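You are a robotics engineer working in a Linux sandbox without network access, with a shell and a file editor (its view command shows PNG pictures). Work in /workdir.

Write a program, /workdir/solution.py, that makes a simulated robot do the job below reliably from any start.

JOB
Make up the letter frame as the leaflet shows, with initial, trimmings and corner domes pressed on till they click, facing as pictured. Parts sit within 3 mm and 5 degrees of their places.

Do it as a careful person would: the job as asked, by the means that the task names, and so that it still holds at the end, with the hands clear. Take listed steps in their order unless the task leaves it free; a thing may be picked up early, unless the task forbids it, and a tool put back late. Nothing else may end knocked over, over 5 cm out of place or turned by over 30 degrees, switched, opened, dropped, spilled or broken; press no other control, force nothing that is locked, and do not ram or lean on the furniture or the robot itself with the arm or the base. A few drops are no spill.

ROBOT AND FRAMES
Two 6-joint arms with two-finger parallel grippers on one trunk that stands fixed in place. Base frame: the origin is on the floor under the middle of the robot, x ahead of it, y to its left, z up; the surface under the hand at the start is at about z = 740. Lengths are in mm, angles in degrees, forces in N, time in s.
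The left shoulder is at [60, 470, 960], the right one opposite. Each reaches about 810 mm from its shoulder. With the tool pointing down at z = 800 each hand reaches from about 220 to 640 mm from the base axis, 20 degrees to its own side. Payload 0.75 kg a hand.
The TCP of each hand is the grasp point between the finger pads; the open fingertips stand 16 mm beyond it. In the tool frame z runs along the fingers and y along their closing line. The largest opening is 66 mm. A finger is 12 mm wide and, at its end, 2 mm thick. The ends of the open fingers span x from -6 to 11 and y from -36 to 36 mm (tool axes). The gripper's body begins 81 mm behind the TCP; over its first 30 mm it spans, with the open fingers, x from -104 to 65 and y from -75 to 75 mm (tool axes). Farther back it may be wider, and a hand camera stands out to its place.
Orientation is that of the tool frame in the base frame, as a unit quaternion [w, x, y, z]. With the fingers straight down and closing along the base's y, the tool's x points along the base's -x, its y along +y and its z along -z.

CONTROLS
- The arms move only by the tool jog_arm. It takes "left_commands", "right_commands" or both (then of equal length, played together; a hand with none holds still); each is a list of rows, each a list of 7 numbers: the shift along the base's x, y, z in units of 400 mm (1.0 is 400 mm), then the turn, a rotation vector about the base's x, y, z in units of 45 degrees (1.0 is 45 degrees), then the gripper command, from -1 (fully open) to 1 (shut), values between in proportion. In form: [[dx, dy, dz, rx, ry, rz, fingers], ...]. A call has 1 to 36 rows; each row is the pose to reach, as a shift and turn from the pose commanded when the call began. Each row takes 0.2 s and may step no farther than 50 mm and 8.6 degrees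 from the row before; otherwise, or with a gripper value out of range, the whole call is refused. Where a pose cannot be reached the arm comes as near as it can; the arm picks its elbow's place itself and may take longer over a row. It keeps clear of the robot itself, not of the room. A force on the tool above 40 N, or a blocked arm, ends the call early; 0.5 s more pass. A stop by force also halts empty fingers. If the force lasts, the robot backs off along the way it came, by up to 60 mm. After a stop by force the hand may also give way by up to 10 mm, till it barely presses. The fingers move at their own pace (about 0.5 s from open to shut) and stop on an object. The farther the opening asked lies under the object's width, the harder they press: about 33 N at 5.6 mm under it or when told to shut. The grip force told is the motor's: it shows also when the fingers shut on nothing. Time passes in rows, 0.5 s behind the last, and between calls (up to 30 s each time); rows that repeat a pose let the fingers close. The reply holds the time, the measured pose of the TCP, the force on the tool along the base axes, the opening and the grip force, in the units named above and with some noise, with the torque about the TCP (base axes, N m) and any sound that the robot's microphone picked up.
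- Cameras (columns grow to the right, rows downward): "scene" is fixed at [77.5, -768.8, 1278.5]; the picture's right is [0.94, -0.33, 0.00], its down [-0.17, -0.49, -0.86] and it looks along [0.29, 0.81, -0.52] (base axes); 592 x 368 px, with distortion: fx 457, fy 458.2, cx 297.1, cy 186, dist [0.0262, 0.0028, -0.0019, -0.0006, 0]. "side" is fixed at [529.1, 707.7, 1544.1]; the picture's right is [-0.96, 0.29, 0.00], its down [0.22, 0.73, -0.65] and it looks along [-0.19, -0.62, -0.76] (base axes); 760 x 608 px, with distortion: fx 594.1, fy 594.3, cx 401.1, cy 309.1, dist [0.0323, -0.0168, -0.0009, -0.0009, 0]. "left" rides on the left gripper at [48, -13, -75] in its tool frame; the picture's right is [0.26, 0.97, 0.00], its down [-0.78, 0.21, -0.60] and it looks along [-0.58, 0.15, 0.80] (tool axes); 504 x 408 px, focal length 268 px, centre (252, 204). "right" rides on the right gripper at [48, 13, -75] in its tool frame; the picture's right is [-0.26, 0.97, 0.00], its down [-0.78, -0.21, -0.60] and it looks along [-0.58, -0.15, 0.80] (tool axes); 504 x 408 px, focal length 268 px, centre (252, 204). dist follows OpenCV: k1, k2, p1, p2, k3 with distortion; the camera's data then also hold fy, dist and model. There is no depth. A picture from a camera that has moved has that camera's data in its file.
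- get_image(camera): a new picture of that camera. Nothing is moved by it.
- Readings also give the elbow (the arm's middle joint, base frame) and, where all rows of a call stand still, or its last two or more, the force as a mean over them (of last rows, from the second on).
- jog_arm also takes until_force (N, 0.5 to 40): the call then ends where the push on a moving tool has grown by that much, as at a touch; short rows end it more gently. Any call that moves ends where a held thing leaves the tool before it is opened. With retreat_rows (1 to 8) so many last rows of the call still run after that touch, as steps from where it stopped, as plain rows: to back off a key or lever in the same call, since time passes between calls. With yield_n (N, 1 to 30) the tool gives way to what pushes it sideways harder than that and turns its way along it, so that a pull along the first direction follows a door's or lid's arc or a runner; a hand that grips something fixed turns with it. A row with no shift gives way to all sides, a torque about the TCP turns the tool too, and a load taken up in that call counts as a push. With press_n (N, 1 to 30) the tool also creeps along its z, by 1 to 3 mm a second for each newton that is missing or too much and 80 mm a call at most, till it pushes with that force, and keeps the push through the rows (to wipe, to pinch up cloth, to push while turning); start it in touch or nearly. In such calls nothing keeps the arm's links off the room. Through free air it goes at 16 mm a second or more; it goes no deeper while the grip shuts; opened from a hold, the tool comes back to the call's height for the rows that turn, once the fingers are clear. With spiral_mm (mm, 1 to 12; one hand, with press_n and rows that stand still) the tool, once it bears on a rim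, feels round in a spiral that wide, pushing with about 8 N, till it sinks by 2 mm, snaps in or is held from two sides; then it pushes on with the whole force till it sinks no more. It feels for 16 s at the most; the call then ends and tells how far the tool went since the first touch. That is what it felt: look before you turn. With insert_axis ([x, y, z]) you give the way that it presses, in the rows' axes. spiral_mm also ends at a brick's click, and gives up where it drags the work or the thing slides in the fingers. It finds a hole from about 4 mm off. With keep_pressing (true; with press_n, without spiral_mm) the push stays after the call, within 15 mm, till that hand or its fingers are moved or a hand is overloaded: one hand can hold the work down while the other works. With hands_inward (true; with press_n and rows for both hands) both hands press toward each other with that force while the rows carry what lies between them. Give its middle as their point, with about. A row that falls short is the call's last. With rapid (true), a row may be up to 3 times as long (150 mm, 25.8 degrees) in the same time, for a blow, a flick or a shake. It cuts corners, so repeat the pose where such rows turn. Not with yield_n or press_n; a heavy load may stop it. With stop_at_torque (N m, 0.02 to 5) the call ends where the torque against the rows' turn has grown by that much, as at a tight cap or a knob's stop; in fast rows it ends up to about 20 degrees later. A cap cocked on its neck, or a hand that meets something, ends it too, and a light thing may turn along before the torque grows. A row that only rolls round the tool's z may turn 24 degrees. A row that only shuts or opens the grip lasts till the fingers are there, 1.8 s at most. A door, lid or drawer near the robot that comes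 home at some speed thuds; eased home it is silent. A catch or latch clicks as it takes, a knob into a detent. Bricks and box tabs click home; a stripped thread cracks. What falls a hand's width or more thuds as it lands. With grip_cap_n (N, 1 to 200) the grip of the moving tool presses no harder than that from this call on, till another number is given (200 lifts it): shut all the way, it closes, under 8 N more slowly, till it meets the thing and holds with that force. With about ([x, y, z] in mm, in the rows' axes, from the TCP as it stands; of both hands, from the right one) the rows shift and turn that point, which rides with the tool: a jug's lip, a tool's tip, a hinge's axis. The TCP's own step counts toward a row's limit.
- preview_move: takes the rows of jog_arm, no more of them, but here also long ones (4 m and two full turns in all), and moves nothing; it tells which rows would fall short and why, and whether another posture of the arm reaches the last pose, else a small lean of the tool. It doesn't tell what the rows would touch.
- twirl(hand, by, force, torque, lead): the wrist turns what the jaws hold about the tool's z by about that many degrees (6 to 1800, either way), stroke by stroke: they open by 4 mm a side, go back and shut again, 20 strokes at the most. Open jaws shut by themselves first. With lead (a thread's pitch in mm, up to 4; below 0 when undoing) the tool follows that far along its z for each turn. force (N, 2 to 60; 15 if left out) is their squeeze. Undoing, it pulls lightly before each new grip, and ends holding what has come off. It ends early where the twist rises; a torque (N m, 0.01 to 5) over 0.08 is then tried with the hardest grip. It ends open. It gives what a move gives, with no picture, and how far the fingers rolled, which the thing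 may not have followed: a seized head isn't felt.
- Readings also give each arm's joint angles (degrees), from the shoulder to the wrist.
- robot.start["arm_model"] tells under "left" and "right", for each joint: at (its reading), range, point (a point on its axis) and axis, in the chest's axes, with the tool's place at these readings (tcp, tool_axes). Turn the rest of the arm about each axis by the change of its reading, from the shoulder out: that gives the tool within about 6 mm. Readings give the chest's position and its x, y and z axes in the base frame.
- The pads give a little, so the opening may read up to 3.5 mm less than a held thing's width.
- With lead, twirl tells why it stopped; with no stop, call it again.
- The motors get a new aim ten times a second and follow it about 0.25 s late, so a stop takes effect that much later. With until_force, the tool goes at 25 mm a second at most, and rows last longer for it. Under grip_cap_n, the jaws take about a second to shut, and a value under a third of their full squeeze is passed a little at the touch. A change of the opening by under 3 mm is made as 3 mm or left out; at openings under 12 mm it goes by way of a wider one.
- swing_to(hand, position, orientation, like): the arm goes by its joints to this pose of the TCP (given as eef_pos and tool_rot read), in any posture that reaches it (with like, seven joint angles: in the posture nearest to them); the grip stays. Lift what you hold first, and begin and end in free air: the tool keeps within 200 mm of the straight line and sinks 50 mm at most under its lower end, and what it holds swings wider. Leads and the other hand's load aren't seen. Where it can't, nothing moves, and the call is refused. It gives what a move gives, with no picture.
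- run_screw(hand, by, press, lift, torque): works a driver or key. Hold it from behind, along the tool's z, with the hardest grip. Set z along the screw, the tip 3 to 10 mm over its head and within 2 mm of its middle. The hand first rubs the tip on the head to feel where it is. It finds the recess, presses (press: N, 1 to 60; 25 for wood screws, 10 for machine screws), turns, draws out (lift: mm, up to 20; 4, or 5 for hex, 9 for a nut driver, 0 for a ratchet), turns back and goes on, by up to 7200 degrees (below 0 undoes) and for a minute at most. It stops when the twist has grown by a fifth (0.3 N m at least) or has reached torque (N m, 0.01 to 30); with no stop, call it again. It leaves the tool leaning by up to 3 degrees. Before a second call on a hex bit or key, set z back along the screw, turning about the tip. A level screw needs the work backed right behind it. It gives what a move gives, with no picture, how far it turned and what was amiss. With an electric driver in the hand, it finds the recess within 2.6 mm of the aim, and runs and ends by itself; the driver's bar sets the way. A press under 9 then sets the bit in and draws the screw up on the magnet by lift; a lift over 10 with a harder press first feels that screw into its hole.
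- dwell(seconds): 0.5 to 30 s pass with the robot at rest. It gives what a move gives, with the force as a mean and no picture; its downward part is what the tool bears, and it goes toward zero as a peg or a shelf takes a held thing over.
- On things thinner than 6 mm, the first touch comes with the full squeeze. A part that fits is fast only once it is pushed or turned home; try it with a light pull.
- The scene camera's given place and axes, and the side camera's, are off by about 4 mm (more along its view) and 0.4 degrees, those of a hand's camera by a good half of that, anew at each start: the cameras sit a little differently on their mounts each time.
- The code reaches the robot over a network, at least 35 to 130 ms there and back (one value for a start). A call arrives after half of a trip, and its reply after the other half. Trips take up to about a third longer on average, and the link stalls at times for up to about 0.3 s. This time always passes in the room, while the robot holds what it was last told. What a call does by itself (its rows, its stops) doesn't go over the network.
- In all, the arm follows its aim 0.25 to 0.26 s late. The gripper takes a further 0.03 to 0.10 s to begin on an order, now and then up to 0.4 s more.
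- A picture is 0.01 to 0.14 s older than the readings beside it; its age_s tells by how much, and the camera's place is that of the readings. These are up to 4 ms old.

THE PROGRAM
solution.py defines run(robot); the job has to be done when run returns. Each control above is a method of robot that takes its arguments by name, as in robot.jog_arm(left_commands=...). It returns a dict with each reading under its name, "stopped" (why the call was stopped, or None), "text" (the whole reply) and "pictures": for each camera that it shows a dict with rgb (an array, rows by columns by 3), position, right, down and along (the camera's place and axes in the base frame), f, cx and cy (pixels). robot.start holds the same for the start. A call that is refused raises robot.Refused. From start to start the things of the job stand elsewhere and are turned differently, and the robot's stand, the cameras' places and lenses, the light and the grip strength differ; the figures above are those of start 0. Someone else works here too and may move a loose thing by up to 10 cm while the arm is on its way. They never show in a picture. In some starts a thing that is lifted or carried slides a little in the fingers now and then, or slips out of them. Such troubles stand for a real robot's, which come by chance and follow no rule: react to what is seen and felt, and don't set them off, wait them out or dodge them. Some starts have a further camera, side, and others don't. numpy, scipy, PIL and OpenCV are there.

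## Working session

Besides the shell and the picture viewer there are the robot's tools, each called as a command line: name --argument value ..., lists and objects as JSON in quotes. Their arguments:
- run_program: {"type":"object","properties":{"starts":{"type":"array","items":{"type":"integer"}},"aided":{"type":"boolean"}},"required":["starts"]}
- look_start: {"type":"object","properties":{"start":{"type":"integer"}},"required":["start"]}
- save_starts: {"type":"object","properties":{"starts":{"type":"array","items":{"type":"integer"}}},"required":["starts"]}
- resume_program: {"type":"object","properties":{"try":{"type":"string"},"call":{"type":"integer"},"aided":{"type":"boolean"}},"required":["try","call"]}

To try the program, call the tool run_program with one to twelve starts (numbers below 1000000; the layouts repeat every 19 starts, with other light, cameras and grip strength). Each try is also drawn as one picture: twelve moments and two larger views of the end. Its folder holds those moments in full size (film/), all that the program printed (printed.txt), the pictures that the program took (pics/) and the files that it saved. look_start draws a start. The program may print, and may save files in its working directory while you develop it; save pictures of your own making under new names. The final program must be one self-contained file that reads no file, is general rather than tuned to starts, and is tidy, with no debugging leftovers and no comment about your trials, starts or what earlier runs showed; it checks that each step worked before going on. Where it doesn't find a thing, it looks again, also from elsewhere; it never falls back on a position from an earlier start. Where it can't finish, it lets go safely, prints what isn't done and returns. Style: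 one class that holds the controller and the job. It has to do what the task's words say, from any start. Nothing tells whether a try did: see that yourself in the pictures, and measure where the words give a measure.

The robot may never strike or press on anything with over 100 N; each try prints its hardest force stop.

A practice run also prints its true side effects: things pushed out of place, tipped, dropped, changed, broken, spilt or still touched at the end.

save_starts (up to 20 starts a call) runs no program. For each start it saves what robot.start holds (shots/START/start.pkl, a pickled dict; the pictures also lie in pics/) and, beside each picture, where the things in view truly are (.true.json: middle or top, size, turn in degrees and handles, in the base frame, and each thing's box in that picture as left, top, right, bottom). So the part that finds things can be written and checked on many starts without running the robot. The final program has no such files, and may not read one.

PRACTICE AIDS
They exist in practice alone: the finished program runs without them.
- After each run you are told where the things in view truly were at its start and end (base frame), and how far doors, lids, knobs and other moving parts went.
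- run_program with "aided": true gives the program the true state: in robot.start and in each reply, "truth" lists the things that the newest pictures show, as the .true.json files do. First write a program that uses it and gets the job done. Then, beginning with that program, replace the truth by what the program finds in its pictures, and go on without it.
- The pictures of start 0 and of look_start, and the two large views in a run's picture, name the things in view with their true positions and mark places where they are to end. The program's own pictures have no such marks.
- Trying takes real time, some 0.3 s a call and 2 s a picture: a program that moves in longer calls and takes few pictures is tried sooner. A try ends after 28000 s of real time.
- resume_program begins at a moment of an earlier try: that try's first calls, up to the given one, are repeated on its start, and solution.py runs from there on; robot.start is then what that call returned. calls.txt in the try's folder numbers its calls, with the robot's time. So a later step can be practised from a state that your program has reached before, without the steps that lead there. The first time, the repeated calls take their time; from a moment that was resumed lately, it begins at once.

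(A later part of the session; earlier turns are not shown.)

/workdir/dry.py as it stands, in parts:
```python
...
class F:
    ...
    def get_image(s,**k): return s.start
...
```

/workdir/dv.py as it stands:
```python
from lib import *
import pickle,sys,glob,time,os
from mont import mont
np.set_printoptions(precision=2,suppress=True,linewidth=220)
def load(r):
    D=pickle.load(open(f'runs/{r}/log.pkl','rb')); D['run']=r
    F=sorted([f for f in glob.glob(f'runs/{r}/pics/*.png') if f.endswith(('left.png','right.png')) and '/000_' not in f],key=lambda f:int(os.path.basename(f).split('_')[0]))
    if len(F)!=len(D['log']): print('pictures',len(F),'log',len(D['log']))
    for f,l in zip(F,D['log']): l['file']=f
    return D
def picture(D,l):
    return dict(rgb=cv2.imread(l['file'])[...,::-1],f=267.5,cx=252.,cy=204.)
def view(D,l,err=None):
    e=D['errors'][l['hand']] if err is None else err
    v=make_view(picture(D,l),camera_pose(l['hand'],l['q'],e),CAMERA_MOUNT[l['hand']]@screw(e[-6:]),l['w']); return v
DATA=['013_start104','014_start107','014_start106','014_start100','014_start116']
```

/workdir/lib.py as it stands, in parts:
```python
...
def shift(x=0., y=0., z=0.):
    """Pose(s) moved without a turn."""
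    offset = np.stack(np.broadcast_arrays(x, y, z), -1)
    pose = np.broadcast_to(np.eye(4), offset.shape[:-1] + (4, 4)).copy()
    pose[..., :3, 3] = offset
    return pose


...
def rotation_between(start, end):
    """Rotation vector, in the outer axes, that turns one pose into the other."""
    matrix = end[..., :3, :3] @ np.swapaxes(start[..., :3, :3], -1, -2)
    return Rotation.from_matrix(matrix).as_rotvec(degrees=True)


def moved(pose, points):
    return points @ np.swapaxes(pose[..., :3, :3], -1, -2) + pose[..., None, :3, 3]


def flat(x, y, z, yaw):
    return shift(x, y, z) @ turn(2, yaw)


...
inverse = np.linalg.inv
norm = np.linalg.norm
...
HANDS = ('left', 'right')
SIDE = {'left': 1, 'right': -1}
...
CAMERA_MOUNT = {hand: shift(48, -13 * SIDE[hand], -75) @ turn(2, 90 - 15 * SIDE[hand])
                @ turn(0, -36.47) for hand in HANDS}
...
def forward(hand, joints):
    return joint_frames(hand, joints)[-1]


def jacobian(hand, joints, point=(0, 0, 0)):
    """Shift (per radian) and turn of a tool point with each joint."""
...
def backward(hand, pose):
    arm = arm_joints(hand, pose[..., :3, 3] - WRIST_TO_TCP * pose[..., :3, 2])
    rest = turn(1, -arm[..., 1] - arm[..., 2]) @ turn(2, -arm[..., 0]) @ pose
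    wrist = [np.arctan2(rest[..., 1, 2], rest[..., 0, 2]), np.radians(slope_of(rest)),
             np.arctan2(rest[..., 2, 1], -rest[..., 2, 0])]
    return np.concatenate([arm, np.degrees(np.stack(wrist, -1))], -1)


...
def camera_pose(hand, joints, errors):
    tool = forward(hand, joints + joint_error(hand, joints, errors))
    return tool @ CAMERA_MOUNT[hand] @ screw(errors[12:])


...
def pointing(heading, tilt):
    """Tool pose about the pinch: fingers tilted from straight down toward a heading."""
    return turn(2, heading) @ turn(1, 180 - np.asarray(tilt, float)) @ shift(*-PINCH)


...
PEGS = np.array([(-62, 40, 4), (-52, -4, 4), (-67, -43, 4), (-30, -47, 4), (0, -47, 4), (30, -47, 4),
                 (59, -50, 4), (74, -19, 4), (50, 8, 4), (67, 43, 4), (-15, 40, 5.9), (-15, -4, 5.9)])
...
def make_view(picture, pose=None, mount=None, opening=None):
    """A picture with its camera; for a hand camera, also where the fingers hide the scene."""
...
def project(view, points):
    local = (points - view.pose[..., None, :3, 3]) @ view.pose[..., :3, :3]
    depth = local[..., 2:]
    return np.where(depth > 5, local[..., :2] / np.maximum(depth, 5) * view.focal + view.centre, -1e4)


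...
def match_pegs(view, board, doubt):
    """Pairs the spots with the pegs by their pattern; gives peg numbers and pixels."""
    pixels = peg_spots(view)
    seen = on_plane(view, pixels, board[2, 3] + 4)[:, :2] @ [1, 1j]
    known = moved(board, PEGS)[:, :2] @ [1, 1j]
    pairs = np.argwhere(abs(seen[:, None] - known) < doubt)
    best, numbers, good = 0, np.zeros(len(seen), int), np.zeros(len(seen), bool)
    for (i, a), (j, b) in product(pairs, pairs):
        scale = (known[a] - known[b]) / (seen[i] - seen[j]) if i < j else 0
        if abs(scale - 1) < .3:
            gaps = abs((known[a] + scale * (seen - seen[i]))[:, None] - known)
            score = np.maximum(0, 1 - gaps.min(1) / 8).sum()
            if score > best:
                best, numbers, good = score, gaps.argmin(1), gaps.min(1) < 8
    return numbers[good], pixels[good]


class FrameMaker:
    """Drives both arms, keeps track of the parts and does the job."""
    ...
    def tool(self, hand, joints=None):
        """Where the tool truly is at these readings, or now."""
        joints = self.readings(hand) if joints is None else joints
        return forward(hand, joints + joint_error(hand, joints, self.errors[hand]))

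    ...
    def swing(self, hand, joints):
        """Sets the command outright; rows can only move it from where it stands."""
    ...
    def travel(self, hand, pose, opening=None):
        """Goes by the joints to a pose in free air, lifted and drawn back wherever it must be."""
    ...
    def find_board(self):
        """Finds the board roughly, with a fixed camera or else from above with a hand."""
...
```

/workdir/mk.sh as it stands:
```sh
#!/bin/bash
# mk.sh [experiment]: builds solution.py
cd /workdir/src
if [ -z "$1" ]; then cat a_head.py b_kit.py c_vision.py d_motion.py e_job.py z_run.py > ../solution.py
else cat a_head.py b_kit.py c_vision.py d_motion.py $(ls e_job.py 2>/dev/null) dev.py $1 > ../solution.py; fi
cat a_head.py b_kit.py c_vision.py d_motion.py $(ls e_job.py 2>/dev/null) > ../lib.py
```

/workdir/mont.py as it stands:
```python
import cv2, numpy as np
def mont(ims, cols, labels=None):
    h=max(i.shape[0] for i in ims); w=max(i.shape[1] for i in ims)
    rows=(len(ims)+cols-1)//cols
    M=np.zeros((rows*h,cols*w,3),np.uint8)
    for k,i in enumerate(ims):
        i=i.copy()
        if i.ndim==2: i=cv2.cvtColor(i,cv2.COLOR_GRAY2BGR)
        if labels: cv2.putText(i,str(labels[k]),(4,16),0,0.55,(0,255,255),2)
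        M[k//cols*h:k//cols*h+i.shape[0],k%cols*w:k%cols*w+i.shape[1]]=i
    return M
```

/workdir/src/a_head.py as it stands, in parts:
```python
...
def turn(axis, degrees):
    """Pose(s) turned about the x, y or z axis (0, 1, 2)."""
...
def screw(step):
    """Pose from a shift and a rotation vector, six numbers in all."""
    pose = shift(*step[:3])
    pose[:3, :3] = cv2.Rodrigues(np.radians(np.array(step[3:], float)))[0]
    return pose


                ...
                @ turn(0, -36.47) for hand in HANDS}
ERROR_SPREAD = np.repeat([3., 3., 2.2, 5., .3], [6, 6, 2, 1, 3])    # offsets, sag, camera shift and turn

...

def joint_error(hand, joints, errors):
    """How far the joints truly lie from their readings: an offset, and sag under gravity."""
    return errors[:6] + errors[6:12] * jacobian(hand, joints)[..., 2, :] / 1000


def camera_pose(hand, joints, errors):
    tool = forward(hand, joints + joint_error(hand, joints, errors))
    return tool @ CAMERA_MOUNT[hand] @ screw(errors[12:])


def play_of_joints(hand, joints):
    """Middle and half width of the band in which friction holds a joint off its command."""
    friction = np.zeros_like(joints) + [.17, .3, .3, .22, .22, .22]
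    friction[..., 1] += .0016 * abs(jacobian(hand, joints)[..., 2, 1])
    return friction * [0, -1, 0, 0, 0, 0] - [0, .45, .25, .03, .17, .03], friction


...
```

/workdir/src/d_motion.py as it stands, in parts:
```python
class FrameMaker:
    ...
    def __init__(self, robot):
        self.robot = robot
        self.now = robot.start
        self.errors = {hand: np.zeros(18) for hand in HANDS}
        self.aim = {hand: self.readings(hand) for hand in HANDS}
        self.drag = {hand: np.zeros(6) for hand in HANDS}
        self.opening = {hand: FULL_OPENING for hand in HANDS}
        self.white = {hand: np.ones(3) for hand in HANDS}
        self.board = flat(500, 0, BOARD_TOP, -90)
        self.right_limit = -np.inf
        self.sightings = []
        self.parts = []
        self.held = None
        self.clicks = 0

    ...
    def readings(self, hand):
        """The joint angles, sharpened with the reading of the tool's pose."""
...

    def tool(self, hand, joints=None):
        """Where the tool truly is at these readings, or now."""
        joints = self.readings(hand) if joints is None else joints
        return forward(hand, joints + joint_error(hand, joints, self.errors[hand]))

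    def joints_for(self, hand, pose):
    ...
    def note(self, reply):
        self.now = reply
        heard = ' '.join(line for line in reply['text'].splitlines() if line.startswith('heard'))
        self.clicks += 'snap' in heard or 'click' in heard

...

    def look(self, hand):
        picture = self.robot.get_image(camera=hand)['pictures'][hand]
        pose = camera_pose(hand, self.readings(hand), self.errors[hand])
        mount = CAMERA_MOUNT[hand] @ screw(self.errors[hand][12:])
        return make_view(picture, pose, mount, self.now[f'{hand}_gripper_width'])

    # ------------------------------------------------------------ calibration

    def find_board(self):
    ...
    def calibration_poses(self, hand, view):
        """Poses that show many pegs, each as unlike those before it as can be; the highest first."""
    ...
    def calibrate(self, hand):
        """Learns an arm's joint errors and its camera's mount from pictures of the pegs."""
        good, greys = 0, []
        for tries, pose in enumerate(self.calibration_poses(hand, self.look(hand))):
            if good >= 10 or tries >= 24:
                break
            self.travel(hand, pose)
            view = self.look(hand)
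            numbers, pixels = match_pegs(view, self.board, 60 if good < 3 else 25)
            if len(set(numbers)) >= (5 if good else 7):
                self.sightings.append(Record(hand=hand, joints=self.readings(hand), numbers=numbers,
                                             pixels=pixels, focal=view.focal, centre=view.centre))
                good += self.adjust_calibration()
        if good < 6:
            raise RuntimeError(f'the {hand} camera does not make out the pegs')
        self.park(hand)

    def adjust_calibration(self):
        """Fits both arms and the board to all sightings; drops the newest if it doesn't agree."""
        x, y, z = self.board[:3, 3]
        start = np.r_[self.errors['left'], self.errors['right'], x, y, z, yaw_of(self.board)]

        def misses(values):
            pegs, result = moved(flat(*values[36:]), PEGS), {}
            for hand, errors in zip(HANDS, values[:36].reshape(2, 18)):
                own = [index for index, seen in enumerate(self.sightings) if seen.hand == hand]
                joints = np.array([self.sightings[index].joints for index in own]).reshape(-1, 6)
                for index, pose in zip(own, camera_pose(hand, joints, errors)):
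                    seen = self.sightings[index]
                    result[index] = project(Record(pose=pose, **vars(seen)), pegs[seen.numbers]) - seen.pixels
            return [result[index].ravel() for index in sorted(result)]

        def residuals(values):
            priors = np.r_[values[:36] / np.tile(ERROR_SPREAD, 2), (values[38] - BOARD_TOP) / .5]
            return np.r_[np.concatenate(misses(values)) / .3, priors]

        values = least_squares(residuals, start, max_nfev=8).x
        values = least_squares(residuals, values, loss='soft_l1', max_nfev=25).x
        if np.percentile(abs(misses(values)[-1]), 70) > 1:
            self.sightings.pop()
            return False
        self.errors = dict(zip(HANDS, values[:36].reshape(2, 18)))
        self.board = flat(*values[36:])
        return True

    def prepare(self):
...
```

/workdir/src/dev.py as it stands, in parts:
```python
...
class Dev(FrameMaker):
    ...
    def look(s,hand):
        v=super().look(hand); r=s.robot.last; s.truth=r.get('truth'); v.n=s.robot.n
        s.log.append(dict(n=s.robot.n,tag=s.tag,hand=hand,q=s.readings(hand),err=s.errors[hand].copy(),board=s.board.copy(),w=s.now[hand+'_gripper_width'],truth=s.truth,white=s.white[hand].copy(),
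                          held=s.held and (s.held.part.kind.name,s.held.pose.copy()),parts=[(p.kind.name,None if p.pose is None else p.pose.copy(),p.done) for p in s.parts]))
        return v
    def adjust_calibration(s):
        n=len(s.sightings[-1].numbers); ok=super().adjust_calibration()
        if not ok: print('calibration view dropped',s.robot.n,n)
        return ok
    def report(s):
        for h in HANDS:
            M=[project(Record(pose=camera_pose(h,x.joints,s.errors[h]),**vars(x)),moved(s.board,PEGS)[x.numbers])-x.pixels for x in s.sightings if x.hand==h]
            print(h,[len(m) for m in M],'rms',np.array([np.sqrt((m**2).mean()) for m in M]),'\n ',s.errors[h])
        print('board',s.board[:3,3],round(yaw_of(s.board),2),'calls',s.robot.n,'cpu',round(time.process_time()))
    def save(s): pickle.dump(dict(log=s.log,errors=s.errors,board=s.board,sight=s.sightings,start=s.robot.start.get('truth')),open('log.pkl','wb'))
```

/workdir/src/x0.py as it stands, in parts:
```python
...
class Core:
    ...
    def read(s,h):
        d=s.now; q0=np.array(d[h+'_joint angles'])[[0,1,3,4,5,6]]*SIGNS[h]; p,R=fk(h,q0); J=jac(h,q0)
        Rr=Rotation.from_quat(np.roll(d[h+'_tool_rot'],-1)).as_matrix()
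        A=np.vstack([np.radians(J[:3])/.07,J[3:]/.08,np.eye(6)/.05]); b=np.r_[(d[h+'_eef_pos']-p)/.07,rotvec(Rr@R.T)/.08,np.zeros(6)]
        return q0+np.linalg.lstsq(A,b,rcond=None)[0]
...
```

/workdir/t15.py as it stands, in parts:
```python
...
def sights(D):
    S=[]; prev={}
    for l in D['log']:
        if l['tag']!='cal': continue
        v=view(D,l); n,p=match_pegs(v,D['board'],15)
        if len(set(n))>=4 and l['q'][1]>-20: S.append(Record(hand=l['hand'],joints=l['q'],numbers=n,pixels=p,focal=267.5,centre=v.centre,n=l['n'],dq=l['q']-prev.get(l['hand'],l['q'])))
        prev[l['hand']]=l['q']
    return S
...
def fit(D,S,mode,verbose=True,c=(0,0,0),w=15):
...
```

```bash
cd /workdir; cat > t16.py <<'E'
from dv import *
import json
for r in DATA:
  D=load(r)
  for h in HANDS:
    L=[l for l in D['log'] if l['hand']==h]; E=[]
    for l in L:
        j=json.load(open(l['file'][:-3]+'json'))
        T=forward(h,l['q'])@CAMERA_MOUNT[h]; Tp=shift(*j['position']); Tp[:3,:3]=np.array([j['right'],j['down'],j['along']]).T
        E.append(np.r_[(Tp-T)[:3,3],(inverse(T)@Tp)[:3,3],rotation_between(T,Tp),rotation_between(np.eye(4),inverse(T)@Tp),j.get('age_s',0)])
    E=np.array(E); m=np.median(E,0); print(r,h,'med',m[:12],'mad',np.median(abs(E-m),0)[:12])
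    for i,(l,e) in enumerate(zip(L,E)):
        if min(norm((e-m)[:3]),norm((e-m)[3:6]))>.9: print('    ',l['n'],l['q'].round(),'from',L[i-1]['q'].round(),(e-m)[:3],(e-m)[6:9],e[-1])
D=load(DATA[4]); L={l['n']:l for l in D['log']}
f=FrameMaker(Record(start=pickle.load(open('shots/0/start.pkl','rb')))); f.board=D['board']; f.readings=lambda h:L[43]['q']; f.play=lambda h,p,o:print(p[::3],p[-4:]); f.swing=lambda *a:0
f.travel('right',forward('right',L[45]['q']))
E
python t16.py
```

```text
013_start104 left med [-0.11  0.5   0.44  0.4   0.36 -0.35  0.03 -0.16 -0.15 -0.18 -0.1   0.13] mad [0.13 0.15 0.13 0.31 0.25 0.18 0.08 0.04 0.03 0.02 0.02 0.02]
     12 [-39.  58.  31.  -4.  92. 160.] from [-28.   8. 133. -84.  22. 106.] [-0.84 -0.4  -0.13] [0.07 0.36 0.  ] 0.021
     38 [-39.  28.  88.  -3.  64. 137.] from [-59.  28. 104.  18.  36. -59.] [-0.66 -0.56  0.33] [-0.08  0.36 -0.01] 0.037
013_start104 right med [-0.83  0.03 -0.06 -0.09  0.09  0.11  0.06 -0.05  0.08 -0.19  0.07 -0.08] mad [0.26 0.29 0.1  0.57 0.33 0.48 0.14 0.12 0.03 0.03 0.02 0.02]
     113 [  43.   33.   93.    1.   51. -125.] from [  28.   26.  120.   84.   28. -124.] [-0.34  0.86  0.03] [0.06 0.23 0.06] 0.03
     144 [ 25.  17. 123.   1.  37. 167.] from [  11.   20.  121.   28.   46. -127.] [-0.92  0.23 -0.17] [-0.14  0.26  0.08] 0.027
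014_start107 left med [ 0.46 -0.64  0.64 -0.33  0.83  0.01 -0.03 -0.2  -0.12 -0.21 -0.09  0.12] mad [0.13 0.15 0.14 0.21 0.2  0.24 0.08 0.07 0.04 0.02 0.02 0.02]
014_start107 right med [ 0.93 -0.71 -0.16 -0.62  0.19  0.46  0.03 -0.08  0.12 -0.21  0.09 -0.1 ] mad [0.29 0.27 0.17 0.63 0.35 0.48 0.14 0.14 0.03 0.03 0.02 0.03]
     121 [ 46.  32.  98. -14.  66. 147.] from [  22.   40.   90.   28.   80. -148.] [-0.71 -0.35 -0.56] [-0.23  0.19 -0.02] 0.036
     130 [  8.  26. 106.  -1.  47. 163.] from [   8.   28.  104.   -1.   48. -101.] [-0.64  0.08 -1.2 ] [-0.12  0.38  0.02] 0.045
     140 [   8.   15.  128.   10.   43. -140.] from [ 13.  12. 131.  -1.  36. -33.] [-0.38  0.48 -0.76] [0.19 0.36 0.02] 0.034
014_start106 left med [ 0.96  0.57  0.51  0.66  0.96  0.26  0.01 -0.11 -0.12 -0.13 -0.08  0.11] mad [0.12 0.15 0.09 0.16 0.17 0.29 0.05 0.03 0.02 0.03 0.03 0.04]
014_start106 right med [ 0.61  1.08 -0.05  0.26  0.26  0.76  0.03 -0.04  0.11 -0.15  0.1  -0.09] mad [0.14 0.23 0.11 0.47 0.42 0.41 0.15 0.08 0.02 0.03 0.03 0.04]
     120 [   9.   39.   82.    2.   58. -152.] from [  5.  57.  46.   8.  68. -46.] [-0.72  0.39 -0.49] [0.1  0.29 0.05] 0.086
014_start100 left med [-0.33 -0.24  0.52 -0.35  0.4  -0.43  0.02 -0.18 -0.09 -0.17 -0.04  0.15] mad [0.15 0.14 0.12 0.14 0.21 0.14 0.04 0.02 0.04 0.04 0.02 0.01]
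014_start100 right med [-0.34 -0.86 -0.12 -0.42  0.07  0.13  0.09 -0.03  0.14 -0.21  0.1  -0.1 ] mad [0.29 0.25 0.12 0.6  0.38 0.5  0.13 0.15 0.02 0.04 0.03 0.03]
     132 [  3.  63.  45. -16. 110. 150.] from [ -0.  52.  55.   0.  73. 143.] [-0.85  0.01  0.38] [-0.04  0.29 -0.06] 0.115
014_start116 left med [ 0.04  0.67  0.44  0.66  0.39 -0.34 -0.01 -0.15 -0.17 -0.17 -0.12  0.13] mad [0.12 0.15 0.12 0.19 0.14 0.11 0.08 0.03 0.03 0.01 0.02 0.03]
014_start116 right med [-0.66  0.23 -0.06  0.    0.04  0.06 -0.   -0.04  0.06 -0.19  0.05 -0.06] mad [0.27 0.26 0.13 0.46 0.28 0.4  0.13 0.11 0.02 0.03 0.02 0.03]
     45 [  40.   62.   23.    0.   93. -139.] from [ 37.  29. 100.  54.  33. -86.] [-0.56  0.15 -2.45] [-0.2   0.6   0.05] 0.045
     109 [ 29.  46.  68.  -4.  70. 168.] from [31. 29. 75. -1. 71. 19.] [-0.74  0.44 -0.73] [-0.14  0.28  0.02] 0.045
     188 [ 29.  60.  40.  -1.  74. 110.] from [  29.   60.   40.   -1.   74. -116.] [-0.95 -0.58 -0.66] [-0.25  0.24 -0.02] 0.048
     221 [ 37.  25. 107.  -1.  42. 105.] from [  17.   33.  105.   44.   57. -130.] [-0.85 -0.72 -0.29] [-0.24  0.07  0.03] 0.043
[[  36.55   27.04  100.01   54.22   32.73  -85.8 ]
 [  37.06   31.56   89.53   46.82   40.96  -93.11]
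 [  37.57   36.09   79.05   39.42   49.2  -100.42]
 [  38.08   40.62   68.57   32.02   57.43 -107.74]
 [  38.59   45.16   58.09   24.63   65.67 -115.05]
 [  39.09   49.7    47.61   17.23   73.9  -122.36]
 [  39.6    54.25   37.13    9.83   82.14 -129.67]
 [  40.11   58.8    26.65    2.44   90.37 -136.99]
 [  40.28   60.32   23.15   -0.03   93.12 -139.42]] [[  40.11   58.8    26.65    2.44   90.37 -136.99]
 [  40.28   60.32   23.15   -0.03   93.12 -139.42]
 [  40.28   60.32   23.15   -0.03   93.12 -139.42]
 [  40.28   60.32   23.15   -0.03   93.12 -139.42]]
```

```bash
cd /workdir; python - <<'E'
p='src/d_motion.py'; s=open(p).read()
s=s.replace('''    def look(self, hand):
''','''    def look(self, hand):
        """A picture from the hand's camera, taken once the arm has come to rest."""
        for _ in range(8):
            before = self.readings(hand)
            self.note(self.robot.dwell(seconds=.5))
            if abs(self.readings(hand) - before).max() < .15:
                break
''')
s=s.replace('''        good, greys = 0, []
        for tries, pose in enumerate(self.calibration_poses(hand, self.look(hand))):
            if good >= 10 or tries >= 24:
                break
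''','''        good = 0
        for tries, pose in enumerate(self.calibration_poses(hand, self.look(hand))):
            if good >= 12 or tries >= 26:
                break
''')
s=s.replace('''                good += self.adjust_calibration()
''','''                self.adjust_calibration()
                good = sum(seen.hand == hand for seen in self.sightings)
''')
s=s.replace("drops the newest if it doesn't agree.","drops one that doesn't agree.")
s=s.replace('''        if np.percentile(abs(misses(values)[-1]), 70) > 1:
            self.sightings.pop()
            return False
        self.errors = dict(zip(HANDS, values[:36].reshape(2, 18)))
        self.board = flat(*values[36:])
        return True
''','''        misfits = [np.percentile(abs(miss), 70) for miss in misses(values)]
        if max(misfits) > 1.2:
            del self.sightings[int(np.argmax(misfits))]
            values = least_squares(residuals, start, loss='soft_l1').x if self.sightings else start
        self.errors = dict(zip(HANDS, values[:36].reshape(2, 18)))
        self.board = flat(*values[36:])
''')
open(p,'w').write(s)
p='src/dev.py'; s=open(p).read()
s=s.replace('''n=len(s.sightings[-1].numbers); ok=super().adjust_calibration()
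        if not ok: print('calibration view dropped',s.robot.n,n)
        return ok''','''n=len(s.sightings); super().adjust_calibration()
        if len(s.sightings)<n: print('calibration view dropped',s.robot.n,n)''')
open(p,'w').write(s)
E
./mk.sh e10.py; python - <<'E'
from t15 import *
D=load(DATA[4]); S=[s for s in sights(D) if s.n!=45]
x=fit(D,S,''); print(x[:36].reshape(2,18)); fit(D,S,'d'); fit(D,S,'b'); fit(D,S,'',1,(-15,0,-110));fit(D,S,'b',1,(-15,0,-110),5)
print([ (s.n,s.dq.round()) for s in S if s.hand=='right'])
E
```

```text
 (0, 0, 0) 15 cost 348.7 rms 0.696 board [531.71  65.23 748.15 -90.64] [0. 0. 0. 0. 0. 0. 0. 0. 0. 0. 0. 0.]
      [0.25 0.2  0.26 0.27 0.34 0.79 0.18 0.44 0.29 0.28 0.2  0.28 0.96 0.47 1.41 1.15 0.27 0.59 0.25 0.24 0.99 1.98 0.28 0.27 0.31]
[[ 0.05 -0.05 -0.05 -1.57  0.88  0.82  0.    0.29 -0.38 -0.39  0.18  0.    0.65 -2.28  3.03 -0.06 -0.06 -0.05]
 [-0.97  0.69 -0.45  0.62  4.07 -3.74  0.    0.04 -0.16  1.18  3.6   0.    2.4   3.   -3.94 -0.26 -0.05 -0.1 ]]
d (0, 0, 0) 15 cost 287.1 rms 0.567 board [531.48  65.46 747.68 -90.7 ] [-0.01 -0.    0.01  0.02  0.01  0.05 -0.02  0.    0.03  0.1   0.01  0.11]
      [0.24 0.19 0.25 0.2  0.31 0.89 0.22 0.46 0.27 0.25 0.23 0.24 0.63 0.25 0.89 1.44 0.35 0.68 0.24 0.38 0.31 1.34 0.28 0.44 0.41]
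b (0, 0, 0) 15 cost 341.8 rms 0.687 board [531.53  65.07 748.12 -90.67] [ 0.    0.    0.    0.04 -0.03 -0.    0.   -0.01  0.   -0.12 -0.02  0.  ]
      [0.24 0.2  0.27 0.3  0.36 0.74 0.17 0.43 0.29 0.27 0.21 0.28 0.95 0.51 1.45 1.18 0.28 0.52 0.22 0.25 0.83 1.97 0.27 0.24 0.31]
 (-15, 0, -110) 15 cost 348.8 rms 0.685 board [531.62  65.35 748.05 -90.65] [0. 0. 0. 0. 0. 0. 0. 0. 0. 0. 0. 0.]
      [0.24 0.21 0.26 0.27 0.35 0.83 0.19 0.42 0.31 0.26 0.21 0.28 1.01 0.5  1.34 1.12 0.26 0.69 0.26 0.22 0.96 1.9  0.29 0.33 0.27]
b (-15, 0, -110) 5 cost 343.6 rms 0.678 board [531.47  65.3  747.88 -90.65] [-0.    0.   -0.    0.02  0.   -0.32  0.   -0.01 -0.   -0.01 -0.02 -0.48]
      [0.24 0.22 0.26 0.25 0.33 0.84 0.19 0.42 0.32 0.25 0.21 0.27 0.97 0.47 1.37 1.01 0.35 0.59 0.24 0.21 0.93 1.95 0.29 0.3  0.26]
[(48, array([ 14., -35.,  80., -54., -67., 219.])), (51, array([ -13.,   32.,  -56.,   89.,   18., -137.])), (54, array([ 28.,  -8.,  11., -76.,  26., 162.])), (56, array([  -9.,   -9.,   18.,   42.,  -52., -102.])), (58, array([ -30.,    6.,  -15.,   41.,   51., -103.])), (62, array([ 14.,  18., -21., -33., -26., 110.])), (64, array([ -14.,    3.,  -14.,   33.,   37., -111.])), (67, array([  9., -17.,  46., -45., -53., 123.])), (70, array([  -8.,   -4.,   -1.,   81.,    2., -127.])), (78, array([-14.,  -5.,  31.,   5., -59., -64.])), (80, array([ -14.,    7.,  -27.,   54.,   53., -109.])), (83, array([ 29., -28.,  58., -88., -31., 185.])), (87, array([  5.,  13., -27.,   1.,  13.,   1.])), (89, array([-15.,   5.,  -1.,  20.,  -9., -63.]))]
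```

```bash
cd /workdir; cat > t17.py <<'E'
from t15 import *
D=load(DATA[4]); S=[s for s in sights(D)]
h='right'; B=flat(532.4,66.4,748.1,-90.6)
e=D['errors'][h]
for s in S:
    if s.hand!=h: continue
    def res(d): return np.r_[(project(Record(pose=camera_pose(h,s.joints+d,e),**vars(s)),moved(B,PEGS)[s.numbers])-s.pixels).ravel()/.25,d/.3]
    r=least_squares(res,np.zeros(6)); print(s.n,s.joints.round(),'d',r.x,'rms',round(np.sqrt(np.mean(r.fun[:-6]**2))*.25,2),'g',jacobian(h,s.joints)[2].round(),np.sign(s.dq))
E
python t17.py
```

```text
45 [  40.   62.   23.    0.   93. -139.] d [-0.02 -0.    0.53  0.1   0.9  -0.02] rms 0.16 g [   0. -596. -304.    0.   -4.    0.] [ 1.  1. -1. -1.  1. -1.]
48 [ 55.  27. 103. -54.  27.  79.] d [ 0.02 -0.24  0.24  0.08 -0.05 -0.05] rms 0.19 g [   0. -522. -333.  -56.  -22.   -0.] [ 1. -1.  1. -1. -1.  1.]
51 [ 41.  59.  48.  34.  45. -57.] d [ 0.08 -0.02 -0.2  -0.6   0.21  0.41] rms 0.27 g [   0. -678. -390.   76.  -72.    0.] [-1.  1. -1.  1.  1. -1.]
54 [ 70.  51.  59. -42.  71. 105.] d [-0.   -0.09  0.15 -0.02 -0.03 -0.07] rms 0.13 g [   0. -567. -296. -118.   18.    0.] [ 1. -1.  1. -1.  1.  1.]
56 [61. 42. 76.  0. 19.  3.] d [ 0.1  -0.05  0.13 -0.05  0.15 -0.07] rms 0.18 g [   0. -645. -401.    0. -135.    0.] [-1. -1.  1.  1. -1. -1.]
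58 [  30.   47.   61.   41.   71. -100.] d [ 0.03 -0.07  0.02 -0.1  -0.09  0.19] rms 0.26 g [   0. -564. -302.  117.   12.    0.] [-1.  1. -1.  1.  1. -1.]
62 [ 61.  60.  44. -34.  44.  61.] d [ 0.04 -0.01  0.03 -0.04  0.03 -0.05] rms 0.18 g [   0. -690. -400.  -74.  -81.   -0.] [ 1.  1. -1. -1. -1.  1.]
64 [ 47.  63.  31.  -1.  81. -50.] d [-0.12 -0.11  0.11  0.29  0.18 -0.1 ] rms 0.19 g [   0. -611. -317.   -3.  -18.    0.] [-1.  1. -1.  1.  1. -1.]
67 [ 57.  46.  77. -46.  29.  73.] d [ 0.04 -0.17  0.21  0.09 -0.   -0.01] rms 0.09 g [   0. -622. -364.  -58.  -51.   -0.] [ 1. -1.  1. -1. -1.  1.]
70 [ 49.  42.  75.  36.  31. -53.] d [ 0.04 -0.07  0.07 -0.12  0.03  0.04] rms 0.15 g [   0. -626. -381.   52.  -77.   -0.] [-1. -1. -1.  1.  1. -1.]
78 [ 51.  55.  59. -15.  24.  24.] d [ 0.08 -0.08  0.02  0.15  0.28 -0.23] rms 0.17 g [   0. -686. -406.  -20. -126.    0.] [-1. -1.  1.  1. -1. -1.]
80 [ 38.  62.  32.  39.  77. -85.] d [ 0.05 -0.21  0.25 -0.52  0.16  0.3 ] rms 0.21 g [   0. -625. -332.  122.  -20.   -0.] [-1.  1. -1.  1.  1. -1.]
83 [ 67.  34.  90. -50.  46. 100.] d [ 0.1  -0.21  0.19  0.08  0.13  0.  ] rms 0.22 g [   0. -529. -311.  -92.    6.   -0.] [ 1. -1.  1. -1. -1.  1.]
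87 [ 63.  45.  58. -16.  57.  51.] d [ 0.06 -0.07  0.08 -0.16  0.1  -0.01] rms 0.13 g [   0. -614. -359.  -44.  -62.    0.] [ 1.  1. -1.  1.  1.  1.]
89 [ 48.  50.  57.   4.  49. -11.] d [ 0.05 -0.13  0.04 -0.16  0.22  0.13] rms 0.14 g [   0. -635. -367.   11.  -80.    0.] [-1.  1. -1.  1. -1. -1.]
```

```bash
cd /workdir; cat > src/e11.py <<'E'
def run(robot):
    b=Dev(robot)
    for hand in HANDS: b.swing(hand, backward(hand, shift(290, 400 * SIDE[hand], 940) @ pointing(-10 * SIDE[hand], 0)))
    b.find_board(); h='right'; b.tag='cal'
    b.errors[h]=np.array([-0.97,0.69,-0.45,0.62,4.07,-3.74,0.,0.04,-0.16,1.18,3.6,0.,2.4,3.,-3.94,-0.26,-0.05,-0.1]); b.board=flat(532.4,66.4,748.1,-90.6)
    Q=[[41,59,48,34,45,-57],[70,51,59,-42,71,105],[61,42,76,0,19,3],[30,47,61,41,71,-100],[65,60,28,-20,83,88],[51,55,59,-15,24,24],[38,62,32,39,77,-85],[67,34,90,-50,46,100],[37,29,100,54,33,-86],[40,62,23,0,93,-139],[38,62,32,39,77,-85]]
    for q in Q:
        q=np.array(q,float); b.travel(h,b.tool(h,q)); o=[]
        for t in(0,.5,1.5):
            if t: b.note(b.robot.dwell(seconds=t))
            v=make_view(b.robot.get_image(camera=h)['pictures'][h],camera_pose(h,b.readings(h),b.errors[h]),CAMERA_MOUNT[h],66)
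            n,p=match_pegs(v,b.board,20)
            o.append((project(v,moved(b.board,PEGS)[n])-p).mean(0) if len(n) else None)
        print(q,*o,b.aim[h]-b.readings(h))
E
./mk.sh e11.py
```

```text
(no output)
```

run_program --starts '[116]'

```text
start 116: the program ran to its end; ended at 137 s after 74 calls; force stops 0; side effects: none; picture: runs/016_start116/film.png
truly, at the start (base frame, mm): long moulding middle [493.0, 406.0, 746.0], turned 8.0 degrees; short moulding middle [312.0, 166.0, 746.0], turned -90.0 degrees; long moulding middle [457.0, 470.0, 746.0], turned 179.0 degrees; short moulding middle [539.0, 278.0, 746.0], turned 140.0 degrees; mount card middle [377.0, 102.0, 752.0], turned -8.0 degrees; dotted initial middle [351.0, -5.0, 746.0], turned -67.0 degrees; corner dome middle [394.0, -172.0, 751.0], turned -95.0 degrees; corner dome middle [378.0, -345.0, 751.0], turned -95.0 degrees; corner dome middle [449.0, -235.0, 751.0], turned -95.0 degrees; corner dome middle [503.0, -299.0, 751.0], turned -95.0 degrees; large rose middle [508.0, -241.0, 755.0], turned -95.0 degrees; large rose middle [383.0, -287.0, 755.0], turned -25.0 degrees; small rose middle [454.0, -178.0, 753.0], turned -65.0 degrees; small rose middle [557.0, -362.0, 753.0], turned 45.0 degrees; medium rose middle [437.0, -351.0, 754.0], turned -85.0 degrees; leaf sprig middle [580.0, -196.0, 753.0], turned -45.0 degrees
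truly, at the end (base frame, mm): long moulding middle [493.0, 406.0, 746.0], turned 8.0 degrees; short moulding middle [312.0, 166.0, 746.0], turned -90.0 degrees; long moulding middle [457.0, 470.0, 746.0], turned 179.0 degrees; short moulding middle [539.0, 278.0, 746.0], turned 140.0 degrees; mount card middle [377.0, 102.0, 752.0], turned -8.0 degrees; dotted initial middle [351.0, -5.0, 746.0], turned -67.0 degrees; corner dome middle [394.0, -172.0, 751.0], turned -95.0 degrees; corner dome middle [378.0, -345.0, 751.0], turned -95.0 degrees; corner dome middle [449.0, -235.0, 751.0], turned -95.0 degrees; corner dome middle [503.0, -299.0, 751.0], turned -95.0 degrees; large rose middle [508.0, -241.0, 755.0], turned -95.0 degrees; large rose middle [383.0, -287.0, 755.0], turned -25.0 degrees; small rose middle [454.0, -178.0, 753.0], turned -65.0 degrees; small rose middle [557.0, -362.0, 753.0], turned 45.0 degrees; medium rose middle [437.0, -351.0, 754.0], turned -85.0 degrees; leaf sprig middle [580.0, -196.0, 753.0], turned -45.0 degrees
[ 41.  59.  48.  34.  45. -57.] [-0.81  2.43] [-0.8   2.22] [-1.03  2.26] [ 0.08 -0.09 -1.24  0.23 -0.08 -0.07]
[ 70.  51.  59. -42.  71. 105.] [2.75 0.27] [2.48 0.08] [ 2.33 -0.04] [ 0.07 -2.85 -0.16 -0.33  0.27 -0.04]
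[61. 42. 76.  0. 19.  3.] [ 1.73 -1.3 ] [ 1.67 -1.08] [ 1.98 -1.22] [-0.12 -2.91  0.08  0.17 -0.38 -0.34]
[  30.   47.   61.   41.   71. -100.] [-1.96  1.18] [-1.69  1.29] [-1.76  1.31] [-0.2  -0.6  -0.37  0.46  0.18 -0.42]
[ 65.  60.  28. -20.  83.  88.] [ 1.22 -0.45] [ 1.25 -0.5 ] [ 1.27 -0.32] [ 0.2  -0.7  -0.14 -0.51 -0.07  0.49]
[ 51.  55.  59. -15.  24.  24.] [2.64 1.22] [2.64 0.96] [2.64 1.1 ] [-0.08 -2.58 -0.15  0.36 -0.2  -0.45]
[ 38.  62.  32.  39.  77. -85.] [-0.71 -2.14] [-0.75 -2.07] [-0.5  -1.99] [-0.23 -1.14  0.28  0.67 -0.18 -0.35]
[ 67.  34.  90. -50.  46. 100.] [1.22 0.64] [1.02 0.69] [0.88 0.45] [ 0.24 -2.59  0.13 -0.62 -0.13  0.46]
[ 37.  29. 100.  54.  33. -86.] [-1.08  0.92] [-1.14  1.21] [-1.11  0.85] [-0.18 -2.45  0.07  0.75 -0.39 -0.54]
[  40.   62.   23.    0.   93. -139.] [2.96 2.69] [3.46 2.68] [4.   2.85] [ 0.18 -0.6  -1.13 -0.24  0.3  -0.02]
[ 38.  62.  32.  39.  77. -85.] [-0.54 -0.81] [-0.64 -0.88] [-0.44 -0.77] [-0.1  -2.48 -1.16  0.66  0.39  0.35]
```

```bash
cd /workdir; python - <<'E'
p='src/a_head.py'; s=open(p).read()
s=s.replace("ERROR_SPREAD = np.repeat([3., 3., 2.2, 5., .3], [6, 6, 2, 1, 3])    # offsets, sag, camera shift and turn",
"# Spread of an arm's unknowns: each joint's offset, sag and wind-up; the camera's shift and turn.\nERROR_SPREAD = np.repeat([3., 3., .15, 2.2, 5., .3], [6, 6, 6, 2, 1, 3])")
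s=s.replace('''def joint_error(hand, joints, errors):
    """How far the joints truly lie from their readings: an offset, and sag under gravity."""
    return errors[:6] + errors[6:12] * jacobian(hand, joints)[..., 2, :] / 1000


def camera_pose(hand, joints, errors):
    tool = forward(hand, joints + joint_error(hand, joints, errors))
    return tool @ CAMERA_MOUNT[hand] @ screw(errors[12:])
''','''def joint_error(hand, joints, errors, lag=0):
    """How far the joints truly lie from their readings, with the lag behind their command."""
    return errors[:6] + errors[6:12] * jacobian(hand, joints)[..., 2, :] / 1000 + errors[12:18] * lag


def camera_pose(hand, joints, errors, lag):
    tool = forward(hand, joints + joint_error(hand, joints, errors, lag))
    return tool @ CAMERA_MOUNT[hand] @ screw(errors[18:])
''')
open(p,'w').write(s)
p='src/d_motion.py'; s=open(p).read()
s=s.replace("np.zeros(18) for hand","np.zeros(24) for hand")
s=s.replace('''    def tool(self, hand, joints=None):
        """Where the tool truly is at these readings, or now."""
        joints = self.readings(hand) if joints is None else joints
        return forward(hand, joints + joint_error(hand, joints, self.errors[hand]))
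''','''    def lag(self, hand):
        """How far the joints trail their command, beyond what gravity explains."""
        joints = self.readings(hand)
        return self.aim[hand] - joints - play_of_joints(hand, joints)[0]

    def tool(self, hand, joints=None):
        """Where the tool truly is now, or would be at these readings."""
        joints, lag = (self.readings(hand), self.lag(hand)) if joints is None else (joints, 0)
        return forward(hand, joints + joint_error(hand, joints, self.errors[hand], lag))
''')
s=s.replace("camera_pose(hand, self.readings(hand), self.errors[hand])","camera_pose(hand, self.readings(hand), self.errors[hand], self.lag(hand))")
s=s.replace("screw(self.errors[hand][12:])","screw(self.errors[hand][18:])")
s=s.replace('''Record(hand=hand, joints=self.readings(hand), numbers=numbers,
                                             pixels=pixels, focal=view.focal, centre=view.centre))''','''Record(hand=hand, joints=self.readings(hand), lag=self.lag(hand),
                                             numbers=numbers, pixels=pixels, focal=view.focal,
                                             centre=view.centre))''')
s=s.replace("values[36:]","values[48:]").replace("values[:36].reshape(2, 18)","values[:48].reshape(2, 24)").replace("values[:36] /","values[:48] /").replace("values[38]","values[50]")
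s=s.replace('''                joints = np.array([self.sightings[index].joints for index in own]).reshape(-1, 6)
                for index, pose in zip(own, camera_pose(hand, joints, errors)):''','''                joints = np.reshape([self.sightings[index].joints for index in own], (-1, 6))
                lags = np.reshape([self.sightings[index].lag for index in own], (-1, 6))
                for index, pose in zip(own, camera_pose(hand, joints, errors, lags)):''')
open(p,'w').write(s)
p='src/dev.py'; s=open(p).read()
s=s.replace("q=s.readings(hand),","q=s.readings(hand),lag=s.lag(hand),now={k:v for k,v in s.now.items() if k.startswith(hand)},").replace("x.joints,s.errors[h])","x.joints,s.errors[h],x.lag)")
open(p,'w').write(s)
s=open('dv.py').read()
s=s.replace("    v=make_view(picture(D,l),camera_pose(l['hand'],l['q'],e),","    if len(e)==18: e=np.r_[e[:12],np.zeros(6),e[12:]]\n    v=make_view(picture(D,l),camera_pose(l['hand'],l['q'],e,l.get('lag',0)),")
open('dv.py','w').write(s)
E
cat > src/e11.py <<'E'
def run(robot):
    b=Dev(robot); b.tag='cal'
    try: b.prepare(); b.report()
    finally: b.save()
E
./mk.sh e11.py; sed -i 's/good >= 12 or tries >= 26/good >= 20 or tries >= 36/' solution.py
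```

```text
(no output)
```

run_program --starts '[116,104]' --aided true

```text
start 116: the program ran to its end; ended at 570 s after 211 calls; force stops 0; side effects: none; picture: runs/017_start116/film.png
truly, at the start (base frame, mm): long moulding middle [493.0, 406.0, 746.0], turned 8.0 degrees; short moulding middle [312.0, 166.0, 746.0], turned -90.0 degrees; long moulding middle [457.0, 470.0, 746.0], turned 179.0 degrees; short moulding middle [539.0, 278.0, 746.0], turned 140.0 degrees; mount card middle [377.0, 102.0, 752.0], turned -8.0 degrees; dotted initial middle [351.0, -5.0, 746.0], turned -67.0 degrees; corner dome middle [394.0, -172.0, 751.0], turned -95.0 degrees; corner dome middle [378.0, -345.0, 751.0], turned -95.0 degrees; corner dome middle [449.0, -235.0, 751.0], turned -95.0 degrees; corner dome middle [503.0, -299.0, 751.0], turned -95.0 degrees; large rose middle [508.0, -241.0, 755.0], turned -95.0 degrees; large rose middle [383.0, -287.0, 755.0], turned -25.0 degrees; small rose middle [454.0, -178.0, 753.0], turned -65.0 degrees; small rose middle [557.0, -362.0, 753.0], turned 45.0 degrees; medium rose middle [437.0, -351.0, 754.0], turned -85.0 degrees; leaf sprig middle [580.0, -196.0, 753.0], turned -45.0 degrees
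truly, at the end (base frame, mm): long moulding middle [493.0, 406.0, 746.0], turned 8.0 degrees; short moulding middle [312.0, 166.0, 746.0], turned -90.0 degrees; long moulding middle [457.0, 470.0, 746.0], turned 179.0 degrees; short moulding middle [539.0, 278.0, 746.0], turned 140.0 degrees; mount card middle [377.0, 102.0, 752.0], turned -8.0 degrees; dotted initial middle [351.0, -5.0, 746.0], turned -67.0 degrees; corner dome middle [394.0, -172.0, 751.0], turned -95.0 degrees; corner dome middle [378.0, -345.0, 751.0], turned -95.0 degrees; corner dome middle [449.0, -235.0, 751.0], turned -95.0 degrees; corner dome middle [503.0, -299.0, 751.0], turned -95.0 degrees; large rose middle [508.0, -241.0, 755.0], turned -95.0 degrees; large rose middle [383.0, -287.0, 755.0], turned -25.0 degrees; small rose middle [454.0, -178.0, 753.0], turned -65.0 degrees; small rose middle [557.0, -362.0, 753.0], turned 45.0 degrees; medium rose middle [437.0, -351.0, 754.0], turned -85.0 degrees; leaf sprig middle [580.0, -196.0, 753.0], turned -45.0 degrees
calibration view dropped 167 33
calibration view dropped 173 34
calibration view dropped 182 35
calibration view dropped 195 36
left [10, 6, 6, 7, 9, 8, 6, 9, 8, 11, 5, 7, 8, 9, 6, 7, 10, 7, 7, 6] rms [0.37 0.28 0.2  0.15 0.37 0.33 0.3  0.34 0.29 0.29 0.32 0.58 0.36 0.4  0.45 0.25 0.28 0.61 0.48 0.91] 
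  [ 0.08 -0.54  0.37 -1.55  0.97  0.85  0.   -0.31  0.75  0.39  0.3   0.   -0.01  0.    0.    0.06 -0.03  0.04  0.86 -1.43  2.25  0.02 -0.07 -0.06]
right [11, 8, 6, 11, 8, 7, 12, 8, 8, 5, 7, 6, 8, 7, 8, 5, 7, 8, 7, 8] rms [0.28 0.39 0.45 0.81 0.57 0.35 0.28 0.25 0.32 0.25 0.38 0.48 0.32 0.49 0.38 0.28 0.37 0.28 1.02 0.52] 
  [-1.04  0.12 -0.27  0.69  3.91 -3.76  0.   -0.16 -0.77 -0.9   2.4   0.    0.33  0.02  0.09  0.34  0.06  0.18  3.42  4.21 -2.83  0.05 -0.05 -0.11]
board [531.84  65.81 750.36] -90.65 calls 211 cpu 33

start 104: the program ran to its end; ended at 447 s after 162 calls; force stops 0; side effects: none; picture: runs/017_start104/film.png
truly, at the start (base frame, mm): long moulding middle [411.0, 249.0, 746.0], turned 1.0 degrees; short moulding middle [473.0, 297.0, 746.0], turned -2.0 degrees; long moulding middle [425.0, 364.0, 746.0], turned -1.0 degrees; short moulding middle [381.0, 422.0, 746.0], turned -170.0 degrees; mount card middle [320.0, 88.0, 752.0], turned -6.0 degrees; dotted initial middle [291.0, -14.0, 746.0], turned 11.0 degrees; corner dome middle [339.0, -147.0, 751.0], turned -101.0 degrees; corner dome middle [306.0, -318.0, 751.0], turned -101.0 degrees; corner dome middle [387.0, -215.0, 751.0], turned -101.0 degrees; corner dome middle [435.0, -283.0, 751.0], turned -101.0 degrees; large rose middle [446.0, -226.0, 755.0], turned -101.0 degrees; large rose middle [317.0, -261.0, 755.0], turned -31.0 degrees; small rose middle [398.0, -158.0, 753.0], turned -71.0 degrees; small rose middle [483.0, -351.0, 753.0], turned 39.0 degrees; medium rose middle [365.0, -329.0, 754.0], turned -91.0 degrees; leaf sprig middle [522.0, -188.0, 753.0], turned -51.0 degrees
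truly, at the end (base frame, mm): long moulding middle [411.0, 249.0, 746.0], turned 1.0 degrees; short moulding middle [473.0, 297.0, 746.0], turned -2.0 degrees; long moulding middle [425.0, 364.0, 746.0], turned -1.0 degrees; short moulding middle [381.0, 422.0, 746.0], turned -170.0 degrees; mount card middle [320.0, 88.0, 752.0], turned -6.0 degrees; dotted initial middle [291.0, -14.0, 746.0], turned 11.0 degrees; corner dome middle [339.0, -147.0, 751.0], turned -101.0 degrees; corner dome middle [306.0, -318.0, 751.0], turned -101.0 degrees; corner dome middle [387.0, -215.0, 751.0], turned -101.0 degrees; corner dome middle [435.0, -283.0, 751.0], turned -101.0 degrees; large rose middle [446.0, -226.0, 755.0], turned -101.0 degrees; large rose middle [317.0, -261.0, 755.0], turned -31.0 degrees; small rose middle [398.0, -158.0, 753.0], turned -71.0 degrees; small rose middle [483.0, -351.0, 753.0], turned 39.0 degrees; medium rose middle [365.0, -329.0, 754.0], turned -91.0 degrees; leaf sprig middle [522.0, -188.0, 753.0], turned -51.0 degrees
left [9, 5, 11, 5, 7, 6, 11, 5, 6, 6, 5, 7, 7, 10, 10, 9, 11, 8, 5, 6] rms [0.33 0.37 0.26 0.5  0.38 0.13 0.29 0.4  0.26 0.34 0.42 0.21 0.26 0.32 0.18 0.29 0.15 0.19 0.43 0.34] 
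  [-1.62 -0.03  0.27  3.62 -1.22  3.5  -0.   -0.14  0.18  0.63  0.32  0.   -0.02 -0.   -0.04 -0.09 -0.07  0.08  0.87 -1.33  7.19  0.09 -0.13 -0.08]
right [8, 7, 7, 10, 8, 10, 6, 7, 10, 8, 8, 6, 9, 8, 5, 8, 8, 9, 9, 8] rms [0.32 0.47 0.28 0.23 0.29 0.36 0.58 0.35 0.35 0.21 0.44 0.44 0.43 0.15 0.24 0.23 0.4  0.42 0.2  0.17] 
  [ 0.24  0.62 -0.87 -1.4   1.26 -0.37  0.    0.93 -1.66 -0.2   0.66 -0.    0.02 -0.02 -0.05 -0.08 -0.1  -0.11  0.03  0.12  0.4   0.23  0.26  0.16]
board [487.46  68.66 747.54] -90.37 calls 162 cpu 27
```

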